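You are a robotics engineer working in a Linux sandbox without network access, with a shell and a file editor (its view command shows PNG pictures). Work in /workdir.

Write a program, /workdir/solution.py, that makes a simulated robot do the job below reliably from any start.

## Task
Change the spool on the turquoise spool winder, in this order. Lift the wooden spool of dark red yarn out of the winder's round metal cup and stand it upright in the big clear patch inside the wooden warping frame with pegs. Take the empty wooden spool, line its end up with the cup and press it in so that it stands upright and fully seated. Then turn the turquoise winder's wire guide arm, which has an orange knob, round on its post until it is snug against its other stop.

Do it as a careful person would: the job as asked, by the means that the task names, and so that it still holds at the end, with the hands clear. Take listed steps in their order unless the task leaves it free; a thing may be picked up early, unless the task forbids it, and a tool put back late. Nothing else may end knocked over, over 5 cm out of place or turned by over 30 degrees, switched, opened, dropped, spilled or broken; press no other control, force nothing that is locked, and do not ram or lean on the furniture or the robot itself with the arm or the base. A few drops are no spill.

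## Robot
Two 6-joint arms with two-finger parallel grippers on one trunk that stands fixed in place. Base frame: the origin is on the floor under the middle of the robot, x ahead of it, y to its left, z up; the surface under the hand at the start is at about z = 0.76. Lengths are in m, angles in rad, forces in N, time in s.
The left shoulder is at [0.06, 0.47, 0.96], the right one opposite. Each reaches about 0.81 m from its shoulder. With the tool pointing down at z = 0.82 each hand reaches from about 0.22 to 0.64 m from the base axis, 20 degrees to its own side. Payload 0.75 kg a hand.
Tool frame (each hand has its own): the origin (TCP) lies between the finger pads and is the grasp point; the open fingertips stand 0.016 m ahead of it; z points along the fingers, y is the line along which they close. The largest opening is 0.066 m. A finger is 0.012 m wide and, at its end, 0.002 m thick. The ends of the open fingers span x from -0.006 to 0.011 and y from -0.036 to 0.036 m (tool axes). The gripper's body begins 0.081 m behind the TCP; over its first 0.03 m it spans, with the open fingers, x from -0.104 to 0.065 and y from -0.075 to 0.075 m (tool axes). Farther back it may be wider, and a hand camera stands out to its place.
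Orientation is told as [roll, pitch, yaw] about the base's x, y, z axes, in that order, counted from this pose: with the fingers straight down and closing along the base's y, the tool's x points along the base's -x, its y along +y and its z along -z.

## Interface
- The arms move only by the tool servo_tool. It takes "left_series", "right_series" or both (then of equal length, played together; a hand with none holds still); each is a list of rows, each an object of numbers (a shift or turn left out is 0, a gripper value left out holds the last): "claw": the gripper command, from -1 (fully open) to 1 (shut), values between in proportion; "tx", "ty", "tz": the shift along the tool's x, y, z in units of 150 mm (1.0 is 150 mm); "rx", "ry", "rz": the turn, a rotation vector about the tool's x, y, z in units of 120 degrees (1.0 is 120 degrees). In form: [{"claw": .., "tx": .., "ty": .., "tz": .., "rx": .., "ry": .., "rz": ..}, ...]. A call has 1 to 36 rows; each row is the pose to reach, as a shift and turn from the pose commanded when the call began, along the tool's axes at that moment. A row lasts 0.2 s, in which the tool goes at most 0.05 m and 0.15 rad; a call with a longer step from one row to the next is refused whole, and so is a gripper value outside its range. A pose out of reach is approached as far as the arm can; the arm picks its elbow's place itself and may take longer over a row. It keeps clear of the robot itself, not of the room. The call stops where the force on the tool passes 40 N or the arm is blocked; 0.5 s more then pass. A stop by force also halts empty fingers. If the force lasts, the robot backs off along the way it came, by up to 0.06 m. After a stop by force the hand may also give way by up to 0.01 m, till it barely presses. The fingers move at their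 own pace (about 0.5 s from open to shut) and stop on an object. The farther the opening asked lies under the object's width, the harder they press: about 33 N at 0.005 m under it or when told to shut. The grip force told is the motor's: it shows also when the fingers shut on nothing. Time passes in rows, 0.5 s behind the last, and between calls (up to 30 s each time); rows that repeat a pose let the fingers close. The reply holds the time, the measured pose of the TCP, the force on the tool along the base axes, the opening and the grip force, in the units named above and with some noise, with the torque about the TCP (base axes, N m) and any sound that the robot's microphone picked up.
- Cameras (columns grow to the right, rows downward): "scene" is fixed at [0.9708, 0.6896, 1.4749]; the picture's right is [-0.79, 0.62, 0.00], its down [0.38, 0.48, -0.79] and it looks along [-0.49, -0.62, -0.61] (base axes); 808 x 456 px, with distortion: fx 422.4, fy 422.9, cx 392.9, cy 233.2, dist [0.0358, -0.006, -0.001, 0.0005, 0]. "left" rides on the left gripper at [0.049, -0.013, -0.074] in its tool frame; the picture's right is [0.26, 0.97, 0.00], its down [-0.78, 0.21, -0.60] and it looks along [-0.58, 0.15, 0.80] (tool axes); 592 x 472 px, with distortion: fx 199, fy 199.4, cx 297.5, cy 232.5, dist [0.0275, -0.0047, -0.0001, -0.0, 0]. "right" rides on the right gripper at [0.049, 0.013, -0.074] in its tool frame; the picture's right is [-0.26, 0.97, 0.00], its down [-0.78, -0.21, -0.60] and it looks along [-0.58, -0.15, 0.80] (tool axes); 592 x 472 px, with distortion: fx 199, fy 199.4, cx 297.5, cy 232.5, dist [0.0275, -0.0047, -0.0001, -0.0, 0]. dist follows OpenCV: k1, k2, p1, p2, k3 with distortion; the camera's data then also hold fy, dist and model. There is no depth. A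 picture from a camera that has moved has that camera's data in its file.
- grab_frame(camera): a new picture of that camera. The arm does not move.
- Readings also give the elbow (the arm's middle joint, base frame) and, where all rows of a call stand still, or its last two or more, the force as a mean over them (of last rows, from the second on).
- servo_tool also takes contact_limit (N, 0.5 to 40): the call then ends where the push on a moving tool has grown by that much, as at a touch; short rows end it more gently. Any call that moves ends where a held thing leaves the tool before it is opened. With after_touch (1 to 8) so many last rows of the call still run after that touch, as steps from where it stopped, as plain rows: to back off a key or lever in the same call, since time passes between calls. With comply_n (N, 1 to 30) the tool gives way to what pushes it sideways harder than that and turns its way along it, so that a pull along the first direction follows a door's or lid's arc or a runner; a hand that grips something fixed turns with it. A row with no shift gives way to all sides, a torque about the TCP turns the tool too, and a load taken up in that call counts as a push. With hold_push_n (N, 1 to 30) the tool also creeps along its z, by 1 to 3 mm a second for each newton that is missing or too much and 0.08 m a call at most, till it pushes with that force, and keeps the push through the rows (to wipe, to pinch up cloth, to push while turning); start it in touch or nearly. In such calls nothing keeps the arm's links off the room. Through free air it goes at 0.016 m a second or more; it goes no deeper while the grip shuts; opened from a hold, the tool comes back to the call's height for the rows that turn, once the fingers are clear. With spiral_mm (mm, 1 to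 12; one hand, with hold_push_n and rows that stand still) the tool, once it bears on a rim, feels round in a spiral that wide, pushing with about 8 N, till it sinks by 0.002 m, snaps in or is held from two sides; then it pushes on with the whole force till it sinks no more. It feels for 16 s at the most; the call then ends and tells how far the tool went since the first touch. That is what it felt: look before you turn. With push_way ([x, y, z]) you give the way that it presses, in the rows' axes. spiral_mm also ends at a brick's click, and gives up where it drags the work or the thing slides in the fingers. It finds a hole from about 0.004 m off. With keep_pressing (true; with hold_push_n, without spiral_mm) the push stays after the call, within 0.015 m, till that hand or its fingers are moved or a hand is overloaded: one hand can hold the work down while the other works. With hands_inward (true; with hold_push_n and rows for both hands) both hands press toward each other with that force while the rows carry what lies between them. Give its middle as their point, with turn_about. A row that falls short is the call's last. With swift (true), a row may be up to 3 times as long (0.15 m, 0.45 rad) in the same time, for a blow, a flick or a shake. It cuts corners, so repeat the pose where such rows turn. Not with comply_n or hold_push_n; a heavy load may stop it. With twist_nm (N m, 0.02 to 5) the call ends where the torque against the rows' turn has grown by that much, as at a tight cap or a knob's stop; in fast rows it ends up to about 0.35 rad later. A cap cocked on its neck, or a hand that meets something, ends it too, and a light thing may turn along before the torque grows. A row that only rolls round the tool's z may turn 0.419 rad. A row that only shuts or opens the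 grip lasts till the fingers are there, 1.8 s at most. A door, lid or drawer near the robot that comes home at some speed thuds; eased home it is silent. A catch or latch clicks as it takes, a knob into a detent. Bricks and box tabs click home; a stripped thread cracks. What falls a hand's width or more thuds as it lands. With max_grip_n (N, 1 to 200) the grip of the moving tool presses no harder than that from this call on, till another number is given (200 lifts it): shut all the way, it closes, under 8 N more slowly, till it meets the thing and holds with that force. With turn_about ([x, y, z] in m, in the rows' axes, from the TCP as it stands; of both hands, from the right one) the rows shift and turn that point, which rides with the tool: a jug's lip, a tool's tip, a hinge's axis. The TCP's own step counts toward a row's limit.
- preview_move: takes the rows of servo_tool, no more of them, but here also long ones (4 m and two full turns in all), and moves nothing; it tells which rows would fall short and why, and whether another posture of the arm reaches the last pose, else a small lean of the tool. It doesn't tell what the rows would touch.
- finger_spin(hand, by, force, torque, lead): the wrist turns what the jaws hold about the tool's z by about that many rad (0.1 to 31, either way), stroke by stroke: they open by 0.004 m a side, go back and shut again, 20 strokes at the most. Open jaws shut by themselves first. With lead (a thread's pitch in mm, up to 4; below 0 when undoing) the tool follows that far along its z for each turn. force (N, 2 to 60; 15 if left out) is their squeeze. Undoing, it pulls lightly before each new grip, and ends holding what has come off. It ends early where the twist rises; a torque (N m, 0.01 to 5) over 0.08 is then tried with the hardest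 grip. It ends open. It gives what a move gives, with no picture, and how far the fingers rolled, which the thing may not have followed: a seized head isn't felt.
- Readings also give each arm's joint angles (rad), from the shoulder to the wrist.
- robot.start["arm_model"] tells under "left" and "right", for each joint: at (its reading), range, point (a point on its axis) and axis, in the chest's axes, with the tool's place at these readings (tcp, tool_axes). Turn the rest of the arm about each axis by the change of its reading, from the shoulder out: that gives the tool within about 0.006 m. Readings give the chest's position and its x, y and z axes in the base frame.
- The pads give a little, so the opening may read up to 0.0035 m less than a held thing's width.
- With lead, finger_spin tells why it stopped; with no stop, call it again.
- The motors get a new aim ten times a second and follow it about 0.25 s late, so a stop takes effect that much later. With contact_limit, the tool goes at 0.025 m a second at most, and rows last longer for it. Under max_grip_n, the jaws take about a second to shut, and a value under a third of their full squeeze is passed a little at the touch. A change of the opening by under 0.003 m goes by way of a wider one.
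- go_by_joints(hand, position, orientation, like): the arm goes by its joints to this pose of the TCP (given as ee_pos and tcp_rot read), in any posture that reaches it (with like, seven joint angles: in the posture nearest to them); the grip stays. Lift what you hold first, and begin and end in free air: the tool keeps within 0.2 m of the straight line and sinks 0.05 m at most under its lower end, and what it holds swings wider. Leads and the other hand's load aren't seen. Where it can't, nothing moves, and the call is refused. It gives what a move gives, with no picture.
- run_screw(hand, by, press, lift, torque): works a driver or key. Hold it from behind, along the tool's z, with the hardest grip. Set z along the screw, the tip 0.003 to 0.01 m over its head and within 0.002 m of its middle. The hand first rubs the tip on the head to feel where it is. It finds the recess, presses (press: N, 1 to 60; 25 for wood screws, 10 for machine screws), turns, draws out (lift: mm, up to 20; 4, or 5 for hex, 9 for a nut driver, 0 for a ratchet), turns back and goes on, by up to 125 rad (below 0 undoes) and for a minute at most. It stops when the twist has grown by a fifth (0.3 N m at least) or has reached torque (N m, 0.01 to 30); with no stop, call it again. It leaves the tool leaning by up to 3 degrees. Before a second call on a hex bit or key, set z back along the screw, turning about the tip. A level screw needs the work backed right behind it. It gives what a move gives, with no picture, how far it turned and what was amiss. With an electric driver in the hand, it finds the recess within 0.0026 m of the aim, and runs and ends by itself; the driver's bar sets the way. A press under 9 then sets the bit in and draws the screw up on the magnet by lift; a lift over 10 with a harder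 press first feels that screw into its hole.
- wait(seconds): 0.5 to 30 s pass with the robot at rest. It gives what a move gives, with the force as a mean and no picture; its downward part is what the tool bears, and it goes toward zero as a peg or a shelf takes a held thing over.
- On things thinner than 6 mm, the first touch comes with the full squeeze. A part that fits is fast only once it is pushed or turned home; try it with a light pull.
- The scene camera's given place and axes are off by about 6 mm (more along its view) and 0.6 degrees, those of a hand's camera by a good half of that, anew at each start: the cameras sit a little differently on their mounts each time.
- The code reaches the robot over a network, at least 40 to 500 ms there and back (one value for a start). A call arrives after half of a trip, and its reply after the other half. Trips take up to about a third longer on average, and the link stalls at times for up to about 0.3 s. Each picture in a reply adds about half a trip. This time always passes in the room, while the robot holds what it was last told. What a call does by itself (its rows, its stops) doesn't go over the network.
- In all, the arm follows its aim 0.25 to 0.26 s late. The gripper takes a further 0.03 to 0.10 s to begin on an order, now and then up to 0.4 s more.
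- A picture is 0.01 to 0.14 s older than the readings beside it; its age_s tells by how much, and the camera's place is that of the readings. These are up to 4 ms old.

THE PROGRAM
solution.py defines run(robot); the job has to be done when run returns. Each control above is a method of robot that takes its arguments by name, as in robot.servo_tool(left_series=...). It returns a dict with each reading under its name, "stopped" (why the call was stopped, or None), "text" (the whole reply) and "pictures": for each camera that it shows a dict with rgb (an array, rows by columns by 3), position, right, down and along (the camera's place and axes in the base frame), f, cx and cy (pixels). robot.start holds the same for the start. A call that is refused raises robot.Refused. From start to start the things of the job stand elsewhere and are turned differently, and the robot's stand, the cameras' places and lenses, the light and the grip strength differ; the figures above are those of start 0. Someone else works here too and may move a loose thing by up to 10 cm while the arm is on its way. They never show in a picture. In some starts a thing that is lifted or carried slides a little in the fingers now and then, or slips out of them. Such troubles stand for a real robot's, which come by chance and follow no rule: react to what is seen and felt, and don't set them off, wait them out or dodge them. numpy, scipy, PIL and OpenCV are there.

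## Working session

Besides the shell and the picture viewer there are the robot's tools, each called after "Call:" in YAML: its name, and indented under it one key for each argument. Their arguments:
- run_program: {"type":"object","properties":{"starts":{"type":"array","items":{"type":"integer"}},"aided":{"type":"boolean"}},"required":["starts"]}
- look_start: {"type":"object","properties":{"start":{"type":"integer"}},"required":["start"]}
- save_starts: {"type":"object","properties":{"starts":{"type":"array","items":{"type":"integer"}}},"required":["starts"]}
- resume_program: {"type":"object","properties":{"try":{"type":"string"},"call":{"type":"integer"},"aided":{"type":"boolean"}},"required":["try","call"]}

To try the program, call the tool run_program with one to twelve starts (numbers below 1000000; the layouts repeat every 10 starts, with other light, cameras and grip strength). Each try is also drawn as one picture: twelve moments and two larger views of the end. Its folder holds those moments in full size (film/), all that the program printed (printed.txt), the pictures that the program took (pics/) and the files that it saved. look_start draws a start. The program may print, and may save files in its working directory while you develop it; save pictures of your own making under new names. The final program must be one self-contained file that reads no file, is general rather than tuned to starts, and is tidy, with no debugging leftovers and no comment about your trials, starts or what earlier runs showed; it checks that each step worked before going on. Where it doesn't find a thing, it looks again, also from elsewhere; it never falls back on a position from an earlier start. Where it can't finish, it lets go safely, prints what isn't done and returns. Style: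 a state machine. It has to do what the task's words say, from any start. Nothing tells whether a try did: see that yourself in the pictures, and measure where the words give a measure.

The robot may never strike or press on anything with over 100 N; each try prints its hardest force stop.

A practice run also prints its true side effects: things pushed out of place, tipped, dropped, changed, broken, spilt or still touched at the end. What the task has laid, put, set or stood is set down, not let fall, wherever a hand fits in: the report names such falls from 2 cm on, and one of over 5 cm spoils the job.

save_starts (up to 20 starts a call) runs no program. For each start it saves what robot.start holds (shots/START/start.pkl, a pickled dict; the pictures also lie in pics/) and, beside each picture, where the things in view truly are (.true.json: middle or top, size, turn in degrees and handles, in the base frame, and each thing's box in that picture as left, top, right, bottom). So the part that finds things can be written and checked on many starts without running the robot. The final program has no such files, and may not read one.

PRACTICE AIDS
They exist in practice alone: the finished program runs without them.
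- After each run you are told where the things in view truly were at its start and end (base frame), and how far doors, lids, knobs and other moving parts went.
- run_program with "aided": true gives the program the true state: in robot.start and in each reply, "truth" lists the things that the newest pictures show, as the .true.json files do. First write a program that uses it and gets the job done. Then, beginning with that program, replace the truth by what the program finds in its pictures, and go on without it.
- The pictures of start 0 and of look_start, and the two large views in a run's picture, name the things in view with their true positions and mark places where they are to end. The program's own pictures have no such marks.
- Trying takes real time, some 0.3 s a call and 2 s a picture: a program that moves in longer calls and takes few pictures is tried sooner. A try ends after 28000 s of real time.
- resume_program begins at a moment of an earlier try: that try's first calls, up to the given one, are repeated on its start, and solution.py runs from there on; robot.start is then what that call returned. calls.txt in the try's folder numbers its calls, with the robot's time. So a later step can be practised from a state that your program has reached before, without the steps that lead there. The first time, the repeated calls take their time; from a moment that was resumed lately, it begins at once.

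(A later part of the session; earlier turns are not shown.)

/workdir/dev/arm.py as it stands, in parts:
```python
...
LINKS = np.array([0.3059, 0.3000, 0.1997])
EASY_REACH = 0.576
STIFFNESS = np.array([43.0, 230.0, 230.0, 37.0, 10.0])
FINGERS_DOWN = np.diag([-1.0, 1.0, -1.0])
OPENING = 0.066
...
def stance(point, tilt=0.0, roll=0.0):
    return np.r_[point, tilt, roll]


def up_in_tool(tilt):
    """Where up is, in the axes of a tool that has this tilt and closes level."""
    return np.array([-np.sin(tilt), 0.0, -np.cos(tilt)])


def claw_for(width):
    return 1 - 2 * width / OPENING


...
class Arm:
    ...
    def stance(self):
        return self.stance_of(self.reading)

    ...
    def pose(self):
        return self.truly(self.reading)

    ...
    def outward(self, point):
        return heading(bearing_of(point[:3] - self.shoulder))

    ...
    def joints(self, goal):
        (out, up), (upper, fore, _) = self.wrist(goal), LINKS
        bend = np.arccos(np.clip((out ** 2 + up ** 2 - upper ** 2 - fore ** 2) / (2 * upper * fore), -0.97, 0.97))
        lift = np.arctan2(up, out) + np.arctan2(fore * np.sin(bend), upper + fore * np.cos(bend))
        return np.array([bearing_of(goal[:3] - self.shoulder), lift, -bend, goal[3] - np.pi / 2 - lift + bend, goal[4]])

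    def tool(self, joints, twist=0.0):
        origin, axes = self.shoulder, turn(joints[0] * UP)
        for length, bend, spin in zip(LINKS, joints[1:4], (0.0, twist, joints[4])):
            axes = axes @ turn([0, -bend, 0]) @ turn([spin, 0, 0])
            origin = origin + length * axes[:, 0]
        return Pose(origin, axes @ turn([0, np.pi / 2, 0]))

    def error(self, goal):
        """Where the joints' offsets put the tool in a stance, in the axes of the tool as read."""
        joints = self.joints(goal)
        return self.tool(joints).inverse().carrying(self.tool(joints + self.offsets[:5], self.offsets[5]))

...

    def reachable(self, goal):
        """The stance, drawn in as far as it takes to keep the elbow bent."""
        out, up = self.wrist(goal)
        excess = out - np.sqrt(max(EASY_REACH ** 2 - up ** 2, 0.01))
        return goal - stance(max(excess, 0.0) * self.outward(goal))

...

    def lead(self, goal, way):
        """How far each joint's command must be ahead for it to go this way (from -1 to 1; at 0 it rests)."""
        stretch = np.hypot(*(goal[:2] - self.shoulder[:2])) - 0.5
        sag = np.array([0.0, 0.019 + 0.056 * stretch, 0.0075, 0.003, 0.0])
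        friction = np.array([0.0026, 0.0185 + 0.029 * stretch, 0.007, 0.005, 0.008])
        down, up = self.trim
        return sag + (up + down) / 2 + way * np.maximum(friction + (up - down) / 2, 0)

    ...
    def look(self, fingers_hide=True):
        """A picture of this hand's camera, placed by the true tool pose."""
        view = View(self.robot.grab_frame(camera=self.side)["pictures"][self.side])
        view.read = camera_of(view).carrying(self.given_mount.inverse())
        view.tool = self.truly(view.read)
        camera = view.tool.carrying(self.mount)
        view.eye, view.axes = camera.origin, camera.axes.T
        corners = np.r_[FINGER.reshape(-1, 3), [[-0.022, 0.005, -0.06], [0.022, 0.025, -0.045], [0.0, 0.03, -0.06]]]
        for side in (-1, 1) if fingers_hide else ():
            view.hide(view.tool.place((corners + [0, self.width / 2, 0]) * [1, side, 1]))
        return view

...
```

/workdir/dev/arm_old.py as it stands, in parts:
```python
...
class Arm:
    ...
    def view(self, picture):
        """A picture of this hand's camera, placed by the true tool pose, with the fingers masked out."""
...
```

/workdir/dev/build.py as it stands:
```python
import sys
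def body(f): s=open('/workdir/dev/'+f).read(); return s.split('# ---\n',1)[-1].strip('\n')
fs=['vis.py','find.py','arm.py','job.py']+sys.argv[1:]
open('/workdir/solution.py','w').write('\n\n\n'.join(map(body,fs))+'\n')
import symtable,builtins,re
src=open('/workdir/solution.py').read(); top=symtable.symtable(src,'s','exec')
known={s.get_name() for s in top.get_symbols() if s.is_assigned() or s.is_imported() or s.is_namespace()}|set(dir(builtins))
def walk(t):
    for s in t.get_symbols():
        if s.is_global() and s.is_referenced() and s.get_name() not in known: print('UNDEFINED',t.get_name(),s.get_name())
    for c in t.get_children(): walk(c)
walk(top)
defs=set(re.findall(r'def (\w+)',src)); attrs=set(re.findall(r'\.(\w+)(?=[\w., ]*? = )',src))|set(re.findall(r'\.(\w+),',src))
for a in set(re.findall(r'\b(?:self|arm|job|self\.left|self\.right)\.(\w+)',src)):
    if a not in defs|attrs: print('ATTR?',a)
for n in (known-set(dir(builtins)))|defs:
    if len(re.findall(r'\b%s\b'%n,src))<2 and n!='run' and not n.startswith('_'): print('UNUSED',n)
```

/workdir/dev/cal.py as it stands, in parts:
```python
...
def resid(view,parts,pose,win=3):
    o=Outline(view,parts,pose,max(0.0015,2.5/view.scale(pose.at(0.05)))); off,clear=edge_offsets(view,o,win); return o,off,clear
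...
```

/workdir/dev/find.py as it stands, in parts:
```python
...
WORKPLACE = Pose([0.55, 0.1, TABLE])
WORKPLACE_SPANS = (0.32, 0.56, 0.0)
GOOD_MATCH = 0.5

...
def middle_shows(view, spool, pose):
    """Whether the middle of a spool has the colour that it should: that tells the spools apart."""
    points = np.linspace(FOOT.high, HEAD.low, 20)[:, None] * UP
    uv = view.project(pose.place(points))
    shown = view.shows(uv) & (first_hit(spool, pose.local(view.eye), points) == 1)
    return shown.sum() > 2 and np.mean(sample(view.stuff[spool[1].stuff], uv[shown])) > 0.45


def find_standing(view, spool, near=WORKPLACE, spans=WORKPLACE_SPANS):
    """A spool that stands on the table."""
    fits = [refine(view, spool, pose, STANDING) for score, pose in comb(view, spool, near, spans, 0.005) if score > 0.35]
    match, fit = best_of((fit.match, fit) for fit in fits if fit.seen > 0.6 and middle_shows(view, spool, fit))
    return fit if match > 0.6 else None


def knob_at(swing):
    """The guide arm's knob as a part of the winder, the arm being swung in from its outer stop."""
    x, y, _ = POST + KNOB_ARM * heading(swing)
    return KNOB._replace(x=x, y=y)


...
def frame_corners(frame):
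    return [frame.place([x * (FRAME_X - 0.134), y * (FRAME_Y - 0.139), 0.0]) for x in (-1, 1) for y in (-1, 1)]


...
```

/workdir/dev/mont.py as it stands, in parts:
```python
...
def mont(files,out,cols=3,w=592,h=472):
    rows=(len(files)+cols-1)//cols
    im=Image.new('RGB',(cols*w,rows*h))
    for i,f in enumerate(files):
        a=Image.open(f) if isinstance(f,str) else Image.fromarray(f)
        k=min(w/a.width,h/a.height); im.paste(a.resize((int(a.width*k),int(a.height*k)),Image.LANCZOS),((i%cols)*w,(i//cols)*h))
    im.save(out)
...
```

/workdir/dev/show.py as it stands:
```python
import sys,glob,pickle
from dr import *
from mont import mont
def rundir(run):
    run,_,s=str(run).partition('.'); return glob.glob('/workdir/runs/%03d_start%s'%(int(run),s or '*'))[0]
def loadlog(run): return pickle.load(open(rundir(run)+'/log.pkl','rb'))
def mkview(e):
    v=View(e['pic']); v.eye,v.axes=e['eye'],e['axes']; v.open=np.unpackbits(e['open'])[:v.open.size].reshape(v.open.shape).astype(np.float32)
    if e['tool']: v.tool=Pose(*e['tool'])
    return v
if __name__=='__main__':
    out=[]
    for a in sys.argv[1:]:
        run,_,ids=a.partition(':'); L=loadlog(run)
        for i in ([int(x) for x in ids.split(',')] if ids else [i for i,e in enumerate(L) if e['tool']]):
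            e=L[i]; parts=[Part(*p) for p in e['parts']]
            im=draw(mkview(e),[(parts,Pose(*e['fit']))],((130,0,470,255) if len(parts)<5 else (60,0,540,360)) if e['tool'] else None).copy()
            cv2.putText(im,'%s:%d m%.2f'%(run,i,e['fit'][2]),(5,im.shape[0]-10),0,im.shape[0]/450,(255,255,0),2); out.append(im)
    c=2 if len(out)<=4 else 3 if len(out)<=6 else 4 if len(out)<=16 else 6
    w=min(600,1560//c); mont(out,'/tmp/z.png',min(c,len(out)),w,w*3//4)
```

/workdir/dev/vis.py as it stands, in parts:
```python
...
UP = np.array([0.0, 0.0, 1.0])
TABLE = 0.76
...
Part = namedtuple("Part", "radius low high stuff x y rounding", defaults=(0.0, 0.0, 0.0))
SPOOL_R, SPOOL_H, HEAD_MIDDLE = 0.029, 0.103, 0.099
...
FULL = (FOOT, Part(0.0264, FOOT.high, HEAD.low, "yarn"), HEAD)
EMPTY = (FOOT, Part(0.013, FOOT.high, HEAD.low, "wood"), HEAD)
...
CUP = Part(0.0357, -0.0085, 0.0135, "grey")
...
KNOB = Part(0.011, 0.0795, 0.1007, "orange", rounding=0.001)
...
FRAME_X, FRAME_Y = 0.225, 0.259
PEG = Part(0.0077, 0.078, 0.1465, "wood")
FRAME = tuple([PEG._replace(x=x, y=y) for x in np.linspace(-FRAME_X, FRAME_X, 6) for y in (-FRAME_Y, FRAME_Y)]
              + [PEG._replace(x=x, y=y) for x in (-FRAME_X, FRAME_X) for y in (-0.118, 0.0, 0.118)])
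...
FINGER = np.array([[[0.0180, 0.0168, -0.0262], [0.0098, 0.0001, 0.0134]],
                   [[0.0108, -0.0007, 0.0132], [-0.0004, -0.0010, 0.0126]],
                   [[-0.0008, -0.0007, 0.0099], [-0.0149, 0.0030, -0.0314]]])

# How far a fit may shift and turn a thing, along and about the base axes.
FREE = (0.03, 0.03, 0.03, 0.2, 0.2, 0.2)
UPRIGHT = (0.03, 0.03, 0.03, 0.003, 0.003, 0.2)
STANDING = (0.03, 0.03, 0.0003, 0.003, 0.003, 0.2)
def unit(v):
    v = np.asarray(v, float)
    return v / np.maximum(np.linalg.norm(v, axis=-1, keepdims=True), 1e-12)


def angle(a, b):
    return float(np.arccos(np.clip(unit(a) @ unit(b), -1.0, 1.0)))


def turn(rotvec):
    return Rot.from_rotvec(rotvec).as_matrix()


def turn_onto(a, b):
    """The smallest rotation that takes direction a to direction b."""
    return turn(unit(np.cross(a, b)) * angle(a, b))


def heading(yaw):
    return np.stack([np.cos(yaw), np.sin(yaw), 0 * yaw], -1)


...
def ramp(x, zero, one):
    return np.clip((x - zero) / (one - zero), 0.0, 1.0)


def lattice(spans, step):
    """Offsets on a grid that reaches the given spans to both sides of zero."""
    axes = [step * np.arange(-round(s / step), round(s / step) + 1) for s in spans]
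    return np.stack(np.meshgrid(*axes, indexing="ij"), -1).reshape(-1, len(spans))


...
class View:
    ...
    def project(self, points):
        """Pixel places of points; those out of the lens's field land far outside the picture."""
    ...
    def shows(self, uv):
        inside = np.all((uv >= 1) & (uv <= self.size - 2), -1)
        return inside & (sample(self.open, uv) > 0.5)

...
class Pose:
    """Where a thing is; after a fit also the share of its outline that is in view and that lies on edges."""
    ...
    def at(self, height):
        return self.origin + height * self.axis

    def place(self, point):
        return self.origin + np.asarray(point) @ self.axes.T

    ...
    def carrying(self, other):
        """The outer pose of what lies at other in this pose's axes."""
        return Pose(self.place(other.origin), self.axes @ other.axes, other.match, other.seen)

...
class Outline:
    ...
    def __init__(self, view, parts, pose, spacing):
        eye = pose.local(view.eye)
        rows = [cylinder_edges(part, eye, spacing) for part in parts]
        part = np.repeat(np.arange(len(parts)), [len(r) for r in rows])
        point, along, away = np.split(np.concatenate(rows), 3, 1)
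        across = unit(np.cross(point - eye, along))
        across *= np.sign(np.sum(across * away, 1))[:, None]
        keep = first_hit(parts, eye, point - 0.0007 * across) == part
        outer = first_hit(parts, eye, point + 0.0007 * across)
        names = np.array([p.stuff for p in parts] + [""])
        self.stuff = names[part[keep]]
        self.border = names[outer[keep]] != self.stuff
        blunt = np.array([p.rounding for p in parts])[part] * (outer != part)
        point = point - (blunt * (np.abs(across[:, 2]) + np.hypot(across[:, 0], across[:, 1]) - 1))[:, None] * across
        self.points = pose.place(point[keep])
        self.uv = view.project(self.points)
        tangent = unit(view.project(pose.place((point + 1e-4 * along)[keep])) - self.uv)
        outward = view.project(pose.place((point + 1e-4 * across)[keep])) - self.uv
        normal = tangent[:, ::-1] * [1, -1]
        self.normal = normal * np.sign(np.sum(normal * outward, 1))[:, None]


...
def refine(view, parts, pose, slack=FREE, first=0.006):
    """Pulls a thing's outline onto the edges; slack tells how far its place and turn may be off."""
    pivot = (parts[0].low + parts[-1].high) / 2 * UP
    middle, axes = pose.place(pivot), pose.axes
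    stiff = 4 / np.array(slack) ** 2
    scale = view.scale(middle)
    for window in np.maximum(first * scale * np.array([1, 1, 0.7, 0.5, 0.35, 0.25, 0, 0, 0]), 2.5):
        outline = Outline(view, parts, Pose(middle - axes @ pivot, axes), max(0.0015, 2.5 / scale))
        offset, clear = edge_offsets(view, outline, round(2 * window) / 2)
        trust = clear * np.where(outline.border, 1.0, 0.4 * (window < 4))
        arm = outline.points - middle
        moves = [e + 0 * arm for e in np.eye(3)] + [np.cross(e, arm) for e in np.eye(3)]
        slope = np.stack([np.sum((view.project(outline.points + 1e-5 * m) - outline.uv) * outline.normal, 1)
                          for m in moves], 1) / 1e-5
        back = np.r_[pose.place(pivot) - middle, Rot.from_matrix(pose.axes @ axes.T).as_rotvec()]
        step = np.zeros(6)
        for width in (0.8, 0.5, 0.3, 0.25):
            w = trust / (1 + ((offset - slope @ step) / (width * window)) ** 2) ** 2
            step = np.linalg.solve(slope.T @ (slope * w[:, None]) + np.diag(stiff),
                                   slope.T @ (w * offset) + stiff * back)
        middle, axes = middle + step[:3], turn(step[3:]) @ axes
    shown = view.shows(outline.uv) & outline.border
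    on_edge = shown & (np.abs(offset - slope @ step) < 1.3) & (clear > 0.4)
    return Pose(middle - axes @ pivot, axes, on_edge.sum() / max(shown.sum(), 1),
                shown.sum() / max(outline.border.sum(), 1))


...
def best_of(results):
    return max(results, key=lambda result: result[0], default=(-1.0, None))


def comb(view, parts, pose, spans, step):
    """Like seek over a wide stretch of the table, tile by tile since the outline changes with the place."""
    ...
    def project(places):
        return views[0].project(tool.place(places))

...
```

View /tmp/z.png

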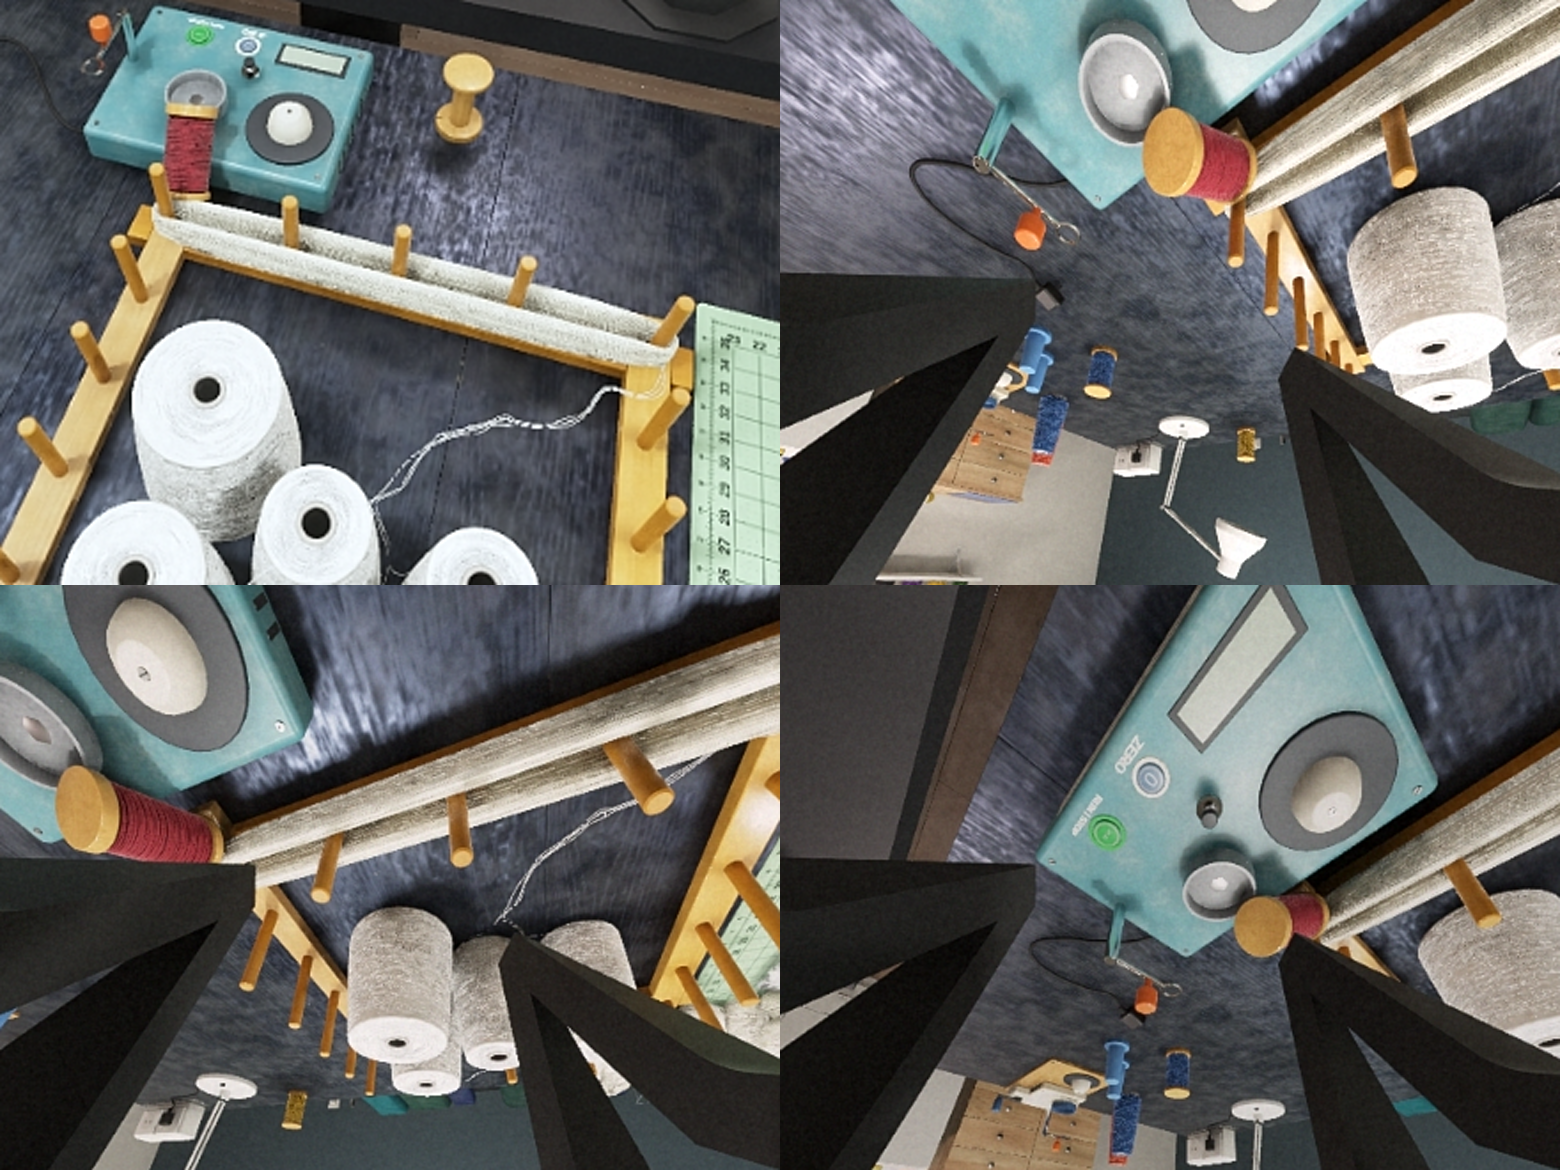

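```bash
cd /workdir/dev && export OMP_NUM_THREADS=1 && for s in 22 17; do grep -v "^fit" ../runs/013_start$s/trace.txt | sed -n '/STATE seat_spool/,/STATE find_spool/p' | cut -c1-150; done; python3 - <<'E'
s=open('vis.py').read()
s=s.replace('''    on_edge = shown & (np.abs(offset - slope @ step) < 1.3) & (clear > 0.4)
''','''    on_edge = shown * (clear > 0.4) * ramp(np.abs(offset - slope @ step), 2.0, 0.4)
''')
open('vis.py','w').write(s)
E
cat > h5.py <<'E'
from cal import *
def flipped(p): return Pose(p.at(SPOOL_H),p.axes*[1,-1,-1])
for s in (14,15,16,18,20,22):
    L=loadlog('13.%d'%s); last={}
    for i,e in enumerate(L):
        if e['tool'] and len(e['parts'])==3 and e['fit'][2]>0.6: last[e['n']]=i
    r=[]
    for i in last.values():
        e=L[i]; v=mkview(e); ps=FULL if e['parts'][1][3]=='yarn' else EMPTY; f=Pose(*e['fit'])
        a=refine(v,ps,f,first=0.003); b=refine(v,ps,flipped(f),first=0.003)
        r.append('%d%s%.0f:%.0f/%.0f'%(i,ps[1].stuff[0],100*np.linalg.norm(f.at(0.1)-v.eye),a.match*100,b.match*100))
    print(s,' '.join(r))
E
python3 h5.py
```

```text
STATE seat_spool cpu 16
HOLD [-0.6 0.9 -6.9] tilt 49.5 side 0.2 m0.79
l go t108.8 [438.8 -80.3 969.6 48.2 -3.2] miss [0.3 -1.6 -1.2] F [11 -13 3] w52.4/33 e[430 -81 930]/1
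HOLD [-0.5 0.9 -6.8] tilt 49.5 side 0.1 m0.86
l go t111.2 [438.4 -78.4 945.7 48.2 -3.5] miss [-0.3 -0. -0.7] F [-2 4 -4] w52.4/33 e[429 -80 906]/1
l go t113.0 [438. -78. 940.4 47.8 -3.6] miss [-0.7 0.4 -1. ] F [-1 0 -2] w52.4/33 e[429 -79 901]/1
l go t114.8 [438.3 -78.4 933.5 48. -3.3] miss [-0.4 -0. -2.9] F [11 -16 0] w52.4/34 e[429 -80 894]/1
l go t116.6 [437.9 -78.4 928. 47.9 -3.3] miss [-0.8 -0. -3.4] F [3 -6 -3] w52.4/33 e[429 -80 889]/1
l go t118.4 [438.6 -79.4 927. 48.2 -3.4] miss [-0.1 -1. 0.6] F [-1 1 -4] w52.4/33 e[429 -81 888]/0
l go t120.2 [439.3 -80.4 926.6 48.8 -3.2] miss [0.6 -2. 5.2] F [6 -7 1] w52.4/33 e[430 -82 888]/0
l go t122.0 [440.1 -81.2 926.7 49.7 -3.3] miss [1.4 -2.8 10.3] F [3 -4 1] w52.4/33 e[430 -83 888]/1
TAP [2.5 -5.1 0.8]
l press t123.6 [439.3 -79.8 926.5 49. -3.2] F [5 -5 15] w52.4/33 e[430 -82 887]/0
l rest t124.6 [439.3 -80.5 928.5 49. -3.1] F [-10 17 -3] w52.4/33 e[430 -82 889]/0
l rest t126.0 [439.8 -82.1 931.8 49.1 -3.3] F [-8 13 -3] w66.0/0 e[430 -82 887]/0
l go t128.8 [439.7 -82.5 1004.2 49.3 -3.4] miss [-0.1 -0.4 2.4] F [4 -7 2] w66.0/0 e[430 -82 887]/0
STATE find_spool cpu 17
STATE seat_spool cpu 14
HOLD [-1.4 0.7 -8.5] tilt 49.0 side -0.0 m0.85
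l go t108.8 [434.8 -131.3 972.5 49.7 -1.8] miss [0.5 1.3 -3.1] F [0 2 -3] w52.3/32 e[430 -128 928]/0
HOLD [-1.2 0.6 -8.7] tilt 48.9 side -0.1 m0.88
l go t111.6 [434.5 -132.5 949.8 49.4 -2. ] miss [-0.6 0.9 -1.2] F [-10 16 -6] w52.3/32 e[430 -129 906]/1
l go t113.6 [435.9 -132.6 949.9 49.2 -1.7] miss [0.8 0.8 -1.1] F [-6 10 -4] w52.3/32 e[431 -129 906]/1
l go t115.6 [434.5 -134.7 951.9 49.8 -1.8] miss [-0.6 -1.3 0.9] F [9 -15 1] w52.3/32 e[430 -132 908]/0
l go t117.5 [434.4 -133.5 949.6 49.4 -2.1] miss [-0.7 -0.1 -1.4] F [3 -3 -3] w52.3/32 e[429 -130 906]/1
l go t119.5 [433.9 -132.9 944.9 49.3 -1.9] miss [-1.2 0.5 -1.1] F [-10 15 -6] w52.3/33 e[429 -129 901]/1
l go t121.4 [435.6 -132.8 940.1 49.4 -2. ] miss [0.5 0.6 -0.9] F [-3 2 -2] w52.3/32 e[431 -130 896]/1
l go t123.3 [434.8 -133.8 933.5 49.5 -1.7] miss [-0.3 -0.4 -2.5] F [10 -16 0] w52.3/32 e[430 -131 890]/1
l go t125.3 [436.3 -133.1 931.5 49.7 -1.9] miss [1.2 0.3 0.5] F [2 -3 -3] w52.3/32 e[431 -130 888]/1
l go t127.2 [436.1 -134.7 931.2 50.3 -1.9] miss [1. -1.3 5.2] F [2 -2 -1] w52.3/32 e[431 -132 888]/0
l go t129.1 [436.8 -135.3 931.4 50.9 -1.8] miss [1.7 -1.9 10.4] F [9 -16 4] w52.3/32 e[432 -132 888]/1
TAP [2.8 -3.8 0.8]
l press t130.9 [435.8 -134.2 931.2 50.3 -1.5] F [9 -17 18] w52.3/32 e[431 -131 887]/0
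l rest t132.0 [435.8 -133.8 931.4 50.3 -1.4] F [-3 6 -4] w52.3/32 e[431 -131 888]/0
l rest t133.7 [436.4 -134.2 931.5 50.5 -1.3] F [10 -16 0] w66.0/0 e[432 -131 887]/0
l go t136.7 [432.9 -128.4 1002.9 50.6 -1.3] miss [0.2 -0.1 1.4] F [8 -13 4] w66.0/0 e[432 -131 887]/0
STATE find_spool cpu 15
14 24y22:87/74 25y12:96/89 26y8:82/70 28y8:85/68 30y8:86/69 32y8:84/67 34y8:80/68 35y21:85/82 38w21:99/80 39w12:97/67 40w8:73/54 42w8:72/52 44w8:67/52 46w8:77/64 47w21:92/83
15 24y23:85/79 25y12:95/89 26y8:89/76 28y8:84/68 30y8:85/70 32y8:85/70 34y8:81/63 35y21:83/73 42w21:94/77 43w12:92/69 44w8:70/47 46w8:62/39 48w8:64/54 50w8:81/58 51w21:91/84
16 24y23:87/74 25y12:92/84 26y9:84/68 28y9:81/66 30y9:83/66 32y9:80/62 34y9:78/64 35y22:83/71 38w23:99/81 40w27:98/87 41w12:99/71 42w9:79/51 44w9:71/51 46w9:67/46 48w9:82/63 49w22:94/83
18 24y24:87/77 25y13:94/87 26y9:76/76 28y9:86/67 30y9:86/66 32y9:83/70 34y9:77/66 35y22:83/79 41w22:99/83 42w13:94/71 43w9:80/55 45w9:77/55 47w9:76/55 49w8:88/62 50w22:85/86
20 24y24:87/78 25y13:91/83 26y9:83/66 28y9:81/66 30y9:82/68 32y9:79/71 34y9:77/62 35y22:83/71 39w23:98/81 40w13:99/77 41w9:80/57 43w9:72/52 45w9:66/50 47w8:77/52 48w22:91/82
22 24y22:87/80 25y12:93/85 26y9:81/76 28y8:81/70 30y8:81/69 32y8:78/63 34y8:78/65 35y21:82/71 43w23:98/80 44w12:100/77 45w9:85/54 47w8:74/51 49w8:73/47 51w8:78/62 52w21:92/82
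```

```bash
cd /workdir/dev && export OMP_NUM_THREADS=1 && cat > res.py <<'E'
from cal import *
out=[]
for a in sys.argv[1:]:
    run,i=a.split(':'); e=loadlog(run)[int(i)]; v=mkview(e); f=Pose(*e['fit']); ps=[Part(*p) for p in e['parts']]
    k=3; im=cv2.resize((np.clip(v.rgb,0,1)**0.8*255).astype(np.uint8),None,fx=k,fy=k,interpolation=cv2.INTER_CUBIC)
    o,off,clear=resid(v,ps,f,2.5)
    for u,n,d,c,b in zip(o.uv,o.normal,off,clear,o.border):
        if abs(u).max()<2000: cv2.circle(im,tuple(((u+.5)*k).astype(int).tolist()),2,(0,0,255) if not b else (255,0,255) if c<0.4 else (0,255,0) if abs(d)<1 else (255,0,0),-1)
    c=np.clip(v.project(f.at(0.05)),135,v.size-135).astype(int); out.append(im[(c[1]-135)*k:(c[1]+135)*k,(c[0]-135)*k:(c[0]+135)*k])
mont(out,'/tmp/z.png',min(3,len(out)),520,520)
E
python3 res.py 13.15:46 13.20:45 13.14:44
```

```text
(no output)
```

View /tmp/z.png

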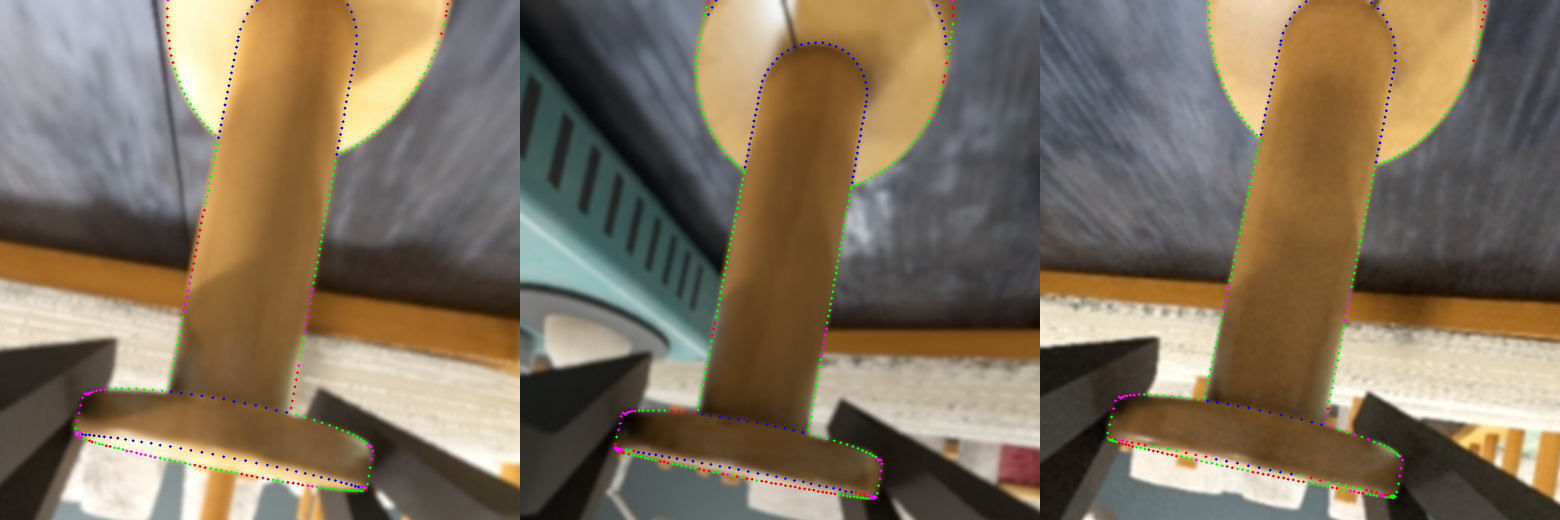

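```bash
cd /workdir/dev && export OMP_NUM_THREADS=1 && ls ../runs/013_start21 ../runs/010_start7; grep -l "pressed home" ../runs/*/*.txt; python3 - <<'E'
s=open('vis.py').read()
s=s.replace('''        self.points = pose.place(point[keep])
''','''        self.points = pose.place(point[keep])
        self.length = np.linalg.norm(np.cross(unit(point - eye), along), axis=1)[keep]
''')
s=s.replace("trust = clear * np.where","trust = clear * outline.length * np.where")
s=s.replace('''    shown = view.shows(outline.uv) & outline.border
''','''    whole = outline.border * outline.length
    shown = whole * view.shows(outline.uv)
''')
s=s.replace('''on_edge.sum() / max(shown.sum(), 1),
                shown.sum() / max(outline.border.sum(), 1))''','''on_edge.sum() / max(shown.sum(), 1), shown.sum() / max(whole.sum(), 1))''')
open('vis.py','w').write(s)
E
python3 h5.py
```

```text
../runs/010_start7:
calls.txt
film
film.png
log.pkl
pics
printed.txt
solution.py
trace.txt

../runs/013_start21:
calls.txt
film
film.png
log.pkl
pics
printed.txt
solution.py
trace.txt
14 24y22:87/73 25y12:96/89 26y8:84/74 28y8:87/72 30y8:88/72 32y8:86/70 34y8:81/72 35y21:84/81 38w21:99/79 39w12:96/66 40w8:75/56 42w8:73/52 44w8:68/53 46w8:79/68 47w21:90/82
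15 24y23:85/78 25y12:95/89 26y8:91/82 28y8:88/67 30y8:88/72 32y8:85/75 34y8:83/70 35y21:81/70 42w21:94/75 43w12:92/67 44w8:69/47 46w8:63/40 48w8:68/58 50w8:85/61 51w21:90/83
16 24y23:87/79 25y12:91/84 26y9:87/72 28y9:86/70 30y9:87/69 32y9:83/66 34y9:83/68 35y22:82/79 38w23:99/79 40w27:98/86 41w12:99/70 42w9:79/52 44w9:74/49 46w9:71/50 48w9:87/61 49w22:93/82
18 24y24:87/77 25y13:93/87 26y9:78/68 28y9:86/73 30y9:86/70 32y9:83/73 34y9:76/71 35y22:81/77 41w22:99/82 42w13:93/71 43w9:83/63 45w9:76/57 47w9:76/50 49w8:89/65 50w22:83/85
20 24y24:87/79 25y13:91/82 26y9:86/70 28y9:84/73 30y9:86/73 32y9:80/71 34y9:81/67 35y22:81/68 39w23:98/80 40w13:99/70 41w9:83/59 43w9:76/56 45w9:70/55 47w8:82/60 48w22:90/82
22 24y22:87/81 25y12:93/85 26y9:83/73 28y8:84/74 30y8:83/72 32y8:79/68 34y8:81/69 35y21:81/69 43w23:98/78 44w12:100/74 45w9:87/56 47w8:76/49 49w8:75/49 51w8:83/64 52w21:92/81
```

```bash
cd /workdir/dev && export OMP_NUM_THREADS=1 && cp job.py job_v2.py && cp arm.py arm_v2.py && python3 - <<'E'
s=open('find.py').read()
s=s.replace("GOOD_MATCH = 0.5","GOOD_MATCH, SURE_MATCH = 0.45, 0.58")
a=s.index("def find_standing"); b=s.index("def knob_at")
s=s[:a]+'''def flipped(spool):
    """A spool's pose with head and foot swapped."""
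    return Pose(spool.at(SPOOL_H), spool.axes * [1, -1, -1])


def surest(view, spool, fits):
    match, fit = best_of((fit.match, fit) for fit in fits if fit.seen > 0.6 and middle_shows(view, spool, fit))
    return fit if match > SURE_MATCH else None


def find_standing(view, spool):
    """A spool that stands on the table."""
    leads = comb(view, spool, WORKPLACE, WORKPLACE_SPANS, 0.005)
    return surest(view, spool, [refine(view, spool, pose, STANDING) for score, pose in leads if score > 0.35])


def find_fallen(view, spool):
    """A spool that lies or leans on the table or on the things there."""
    leads = []
    for height, lean, yaws in ((0.03, 90, range(0, 180, 18)), (0.095, 90, range(0, 180, 18)),
                               (0.075, 58, range(0, 360, 24)), (0.1, 25, range(0, 360, 45)), (0.12, 0, (0,))):
        for yaw in np.radians(yaws):
            axes = turn(np.radians(lean) * heading(yaw))
            leads += comb(view, spool, Pose(WORKPLACE.at(height) - SPOOL_H / 2 * axes[:, 2], axes), WORKPLACE_SPANS, 0.008)
    leads.sort(key=lambda lead: -lead[0])
    fits = [refine(view, spool, refine(view, spool, pose, first=0.012), first=0.008) for _, pose in leads[:40]]
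    fits += [refine(view, spool, flipped(fit), first=0.003) for fit in fits if fit.match > GOOD_MATCH]
    return surest(view, spool, [fit for fit in fits if 0.0 < fit.at(SPOOL_H / 2)[2] - TABLE < 0.17])


'''+s[b:]
open('find.py','w').write(s)
E
cat > f1.py <<'E'
from cal import *
import time
from multiprocessing import Pool
L=loadlog('13.21'); last={}
for i,e in enumerate(L):
    if e['state']=='find_spool' and i>30: last[e['n']]=i
def job(i):
    v=mkview(L[i]); t=time.time(); f=find_fallen(v,FULL); t=time.time()-t; g=find_fallen(v,EMPTY)
    d=lambda f: f and '%s %.0f m%.2f s%.2f'%(f.at(0.0515)*1e3,np.degrees(angle(f.axis,UP)),f.match,f.seen)
    return '%d %s %.0fs  %s | %s'%(i,'hand' if L[i]['tool'] else 'scene',t,d(f),d(g))
print('\n'.join(Pool(4).map(job,list(last.values())[:12])))
E
nproc; python3 f1.py
```

```text
1
32 hand 12s  [518.8 -43.7 851. ] 49 m0.86 s1.00 | None
34 scene 16s  [499.2 -68.1 816.9] 130 m0.88 s1.00 | [302.5 213.5 783.8] 80 m0.95 s1.00
36 scene 16s  [499.6 -67.9 817.4] 130 m0.88 s1.00 | [302.9 213.5 784.3] 80 m0.95 s1.00
37 hand 12s  None | None
38 hand 15s  None | None
40 hand 15s  [517.7 -42.2 849. ] 131 m0.79 s1.00 | [752.7 -36.5 793.3] 88 m0.59 s0.71
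41 hand 14s  [518.2 -43.6 850.9] 51 m0.88 s0.75 | None
42 hand 15s  [520.7 -44.3 846.6] 50 m0.78 s0.87 | [327.1 227.5 810.4] 1 m0.98 s1.00
43 hand 27s  [516.3 -40.3 851.3] 50 m0.78 s1.00 | [330.1 228.2 808.1] 179 m0.90 s1.00
45 scene 30s  [499.3 -68.  817.1] 130 m0.88 s1.00 | [303.1 213.5 784.5] 80 m0.96 s1.00
47 scene 29s  [499.4 -68.  817.2] 130 m0.88 s1.00 | [302.3 213.4 783.7] 80 m0.95 s1.00
48 hand 21s  None | None
```

```bash
cd /workdir/dev && export OMP_NUM_THREADS=1 && python3 - <<'E'
from cal import *
L=loadlog('11.7')
def tri(obs):
    A=np.zeros((3,3)); b=np.zeros(3)
    for i,uv in obs:
        v=mkview(L[i]); w=Pose(*L[i]['fit']); n=cv2.undistortPoints(np.array([[uv]],float),np.array([[v.focal[0],0,v.centre[0]],[0,v.focal[1],v.centre[1]],[0,0,1]]),v.dist)[0,0]
        d=unit(np.r_[n,1]@v.axes)@w.axes; o=w.local(v.eye); M=np.eye(3)-np.outer(d,d); A+=M; b+=M@o
    return np.linalg.solve(A,b)*1e3
print(tri([(16,(280,83)),(20,(255,55))]),tri([(16,(279,95)),(20,(258,76))]))
E
cat > room.py <<'E'
from find import *
from arm import *
# ---
# Blocks that stand in the way, each as middle x, y, half widths x, y and top, in the axes of their thing.
ROBOT_BLOCKS = [(0.0, 0.0, 0.2, 0.7, 0.835)]
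SPOOL_BLOCKS = [(0.0, 0.0, 0.04, 0.04, SPOOL_H)]
WINDER_BLOCKS = [(-0.04, 0.03, 0.11, 0.15, -0.013),  # housing
                 (0.0, 0.0, 0.033, 0.033, CUP.high),  # cup
                 (0.0, 0.116, 0.024, 0.024, 0.02),  # dome on the plate
                 (-0.055, 0.04, 0.008, 0.008, 0.02),  # switch
                 (-0.01, -0.105, 0.05, 0.012, KNOB.high)]  # post and guide arm
FRAME_BLOCKS = ([(peg.x, peg.y, PEG.radius, PEG.radius, PEG.high) for peg in FRAME]
                + [(x, 0.0, 0.024, FRAME_Y + 0.03, PEG.low) for x in (-FRAME_X, FRAME_X)]
                + [(0.0, y, FRAME_X + 0.03, 0.024, 0.05) for y in (-FRAME_Y, FRAME_Y)])
CONES = (0.09, 0.08, 0.18)

# Points that fill the open hand, in tool axes: fingers, body, camera and wrist.
HAND = np.concatenate(
    [(np.linspace(FINGER_HULL[:, None], FINGER_HULL[None], 5).reshape(-1, 3) + [0, OPENING / 2, 0]) * [1, side, 1]
     for side in (-1, 1)]
    + [lattice(spans, 0.015) + middle for spans, middle in (((0.045, 0.075, 0.015), (0.02, 0.0, -0.096)),
                                                            ((0.03, 0.075, 0.015), (-0.074, 0.0, -0.096)),
                                                            ((0.015, 0.03, 0.015), (0.049, 0.0, -0.08)),
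                                                            ((0.03, 0.03, 0.06), (0.0, 0.0, -0.18)))])


def spool_points(pose):
    """Points all round a spool."""
    rim = SPOOL_R * heading(np.linspace(0, 2 * np.pi, 16))
    return pose.place(np.concatenate([rim + height * UP for height in np.linspace(0, SPOOL_H, 5)]))


class Room:
    """What stands on the table, as blocks."""

    def __init__(self, winder, frame, patch, spool):
        cones = [tuple(frame.local(corner)[:2]) + CONES for corner in frame_corners(frame)
                 if np.linalg.norm(corner - patch) > 0.1]
        self.things = [(Pose(np.zeros(3)), ROBOT_BLOCKS), (winder, WINDER_BLOCKS), (frame, FRAME_BLOCKS + cones),
                       (spool, SPOOL_BLOCKS)]

    def gap(self, points):
        """How near the points come to the blocks."""
        gaps = []
        for pose, blocks in self.things:
            local, blocks = pose.local(points)[:, None], np.array(blocks)
            beside = np.max(np.abs(local[..., :2] - blocks[:, :2]) - blocks[:, 2:4], -1)
            gaps.append(np.maximum(beside, local[..., 2] - blocks[:, 4]).min())
        return min(gaps)

    def clearance(self, tool):
        """How near the open hand comes to the blocks or the table."""
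        points = tool.place(HAND)
        return min(self.gap(points), points[:, 2].min() - TABLE)
E
python3 - <<'E'
s=open('/workdir/dev/vis.py').read()
s=s.replace('''[-0.0149, 0.0030, -0.0314]]])
''','''[-0.0149, 0.0030, -0.0314]]])
FINGER_HULL = np.r_[FINGER.reshape(-1, 3), [[-0.022, 0.005, -0.06], [0.022, 0.025, -0.045], [0.0, 0.03, -0.06]]]
''')
a=s.index("def turn_onto"); b=s.index("def heading")
s=s[:a]+s[b:]
s=s.replace("UPRIGHT = (0.03, 0.03, 0.03, 0.003, 0.003, 0.2)","UNTURNED = (0.03, 0.03, 0.03, 0.003, 0.003, 0.003)")
open('/workdir/dev/vis.py','w').write(s)
s=open('/workdir/dev/find.py').read()
s=s.replace("GOOD_MATCH, SURE_MATCH = 0.45, 0.58","GOOD_MATCH, SURE_MATCH = 0.45, 0.62")
open('/workdir/dev/find.py','w').write(s)
s=open('/workdir/dev/arm.py').read()
s=s.replace('''EASY_REACH = 0.576
''','''NEAREST_WRIST, FARTHEST_WRIST = 0.15, 0.576
LOWEST_SHOULDER, WRIST_DOWN, WRIST_UP, MOST_ROLL = 0.2, -2.05, 1.78, 3.0
''').replace("EASY_REACH","FARTHEST_WRIST")
a=s.index("def up_in_tool"); b=s.index("def claw_for")
s=s[:a]+s[b:]
a=s.index("    def reachable"); b=s.index("    def lead")
s=s[:a]+'''    def pose_in(self, goal):
        """The tool's true pose in a stance."""
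        return Pose(goal[:3], self.tool(self.joints(goal)).axes).carrying(self.error(goal))

    def reaches(self, goal):
        _, shoulder, _, wrist, roll = self.joints(goal)
        return (NEAREST_WRIST < np.hypot(*self.wrist(goal)) < FARTHEST_WRIST and shoulder > LOWEST_SHOULDER
                and WRIST_DOWN < wrist < WRIST_UP and abs(roll) <= MOST_ROLL)

    def reachable(self, goal):
        """The stance, drawn in and tilted out as far as it takes to keep the elbow and the wrist at ease."""
        for _ in range(3):
            out, up = self.wrist(goal)
            excess = out - np.sqrt(max(FARTHEST_WRIST ** 2 - up ** 2, 0.01))
            goal = goal - stance(max(excess, 0.0) * self.outward(goal))
            goal[3] += max(WRIST_DOWN - self.joints(goal)[3], 0.0)
        return goal

    def bringing(self, point, tilt, roll, inner=np.zeros(3)):
        """The stance with this tilt and roll that truly brings an inner point of the tool to a point."""
        goal = stance(point, tilt, roll)
        for _ in range(4):
            goal[:3] += point - self.pose_in(goal).place(inner)
        return goal

    def straddling(self, point, axis, tilt, roll, inner):
        """Like bringing, with the roll changed as little as it takes for the fingers to close across an axis."""
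        for _ in range(2):
            x, y, _ = axis @ self.pose_in(stance(point, tilt, roll)).axes
            roll = np.clip(roll + np.arctan2(y * np.sign(x), abs(x) + 0.02), -MOST_ROLL, MOST_ROLL)
        return self.bringing(point, tilt, roll, inner)

    def putting(self, point, up, inner, flattest=np.pi):
        """Like bringing, with the tool's direction up upright as far as the reach and the flattest tilt allow."""
        goal = stance(point, np.arctan2(-up[0], -up[2]))
        for _ in range(3):
            out, aside, _ = self.pose_in(goal).axes @ up @ turn(self.joints(goal)[0] * UP)
            slope = np.sin(goal[3])
            goal = self.bringing(point, min(goal[3] + out, flattest), goal[4] + aside * slope / (slope ** 2 + 0.01), inner)
        for tilt in goal[3] + np.radians(np.arange(0.5, 15.0, 0.5)):
            if np.hypot(*self.wrist(goal)) >= FARTHEST_WRIST:
                goal = self.bringing(point, tilt, goal[4], inner)
        return goal

'''+s[b:]
s=s.replace('''        corners = np.r_[FINGER.reshape(-1, 3), [[-0.022, 0.005, -0.06], [0.022, 0.025, -0.045], [0.0, 0.03, -0.06]]]
''','').replace("(corners + [0, self.width","(FINGER_HULL + [0, self.width")
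open('/workdir/dev/arm.py','w').write(s)
s=open('/workdir/dev/build.py').read()
s=s.replace("'arm.py','job.py'","'arm.py','room.py','job.py'")
open('/workdir/dev/build.py','w').write(s)
E
```

```text
[-63.1  45.9  -2.2] [-61.1  44.8  14.8]
```

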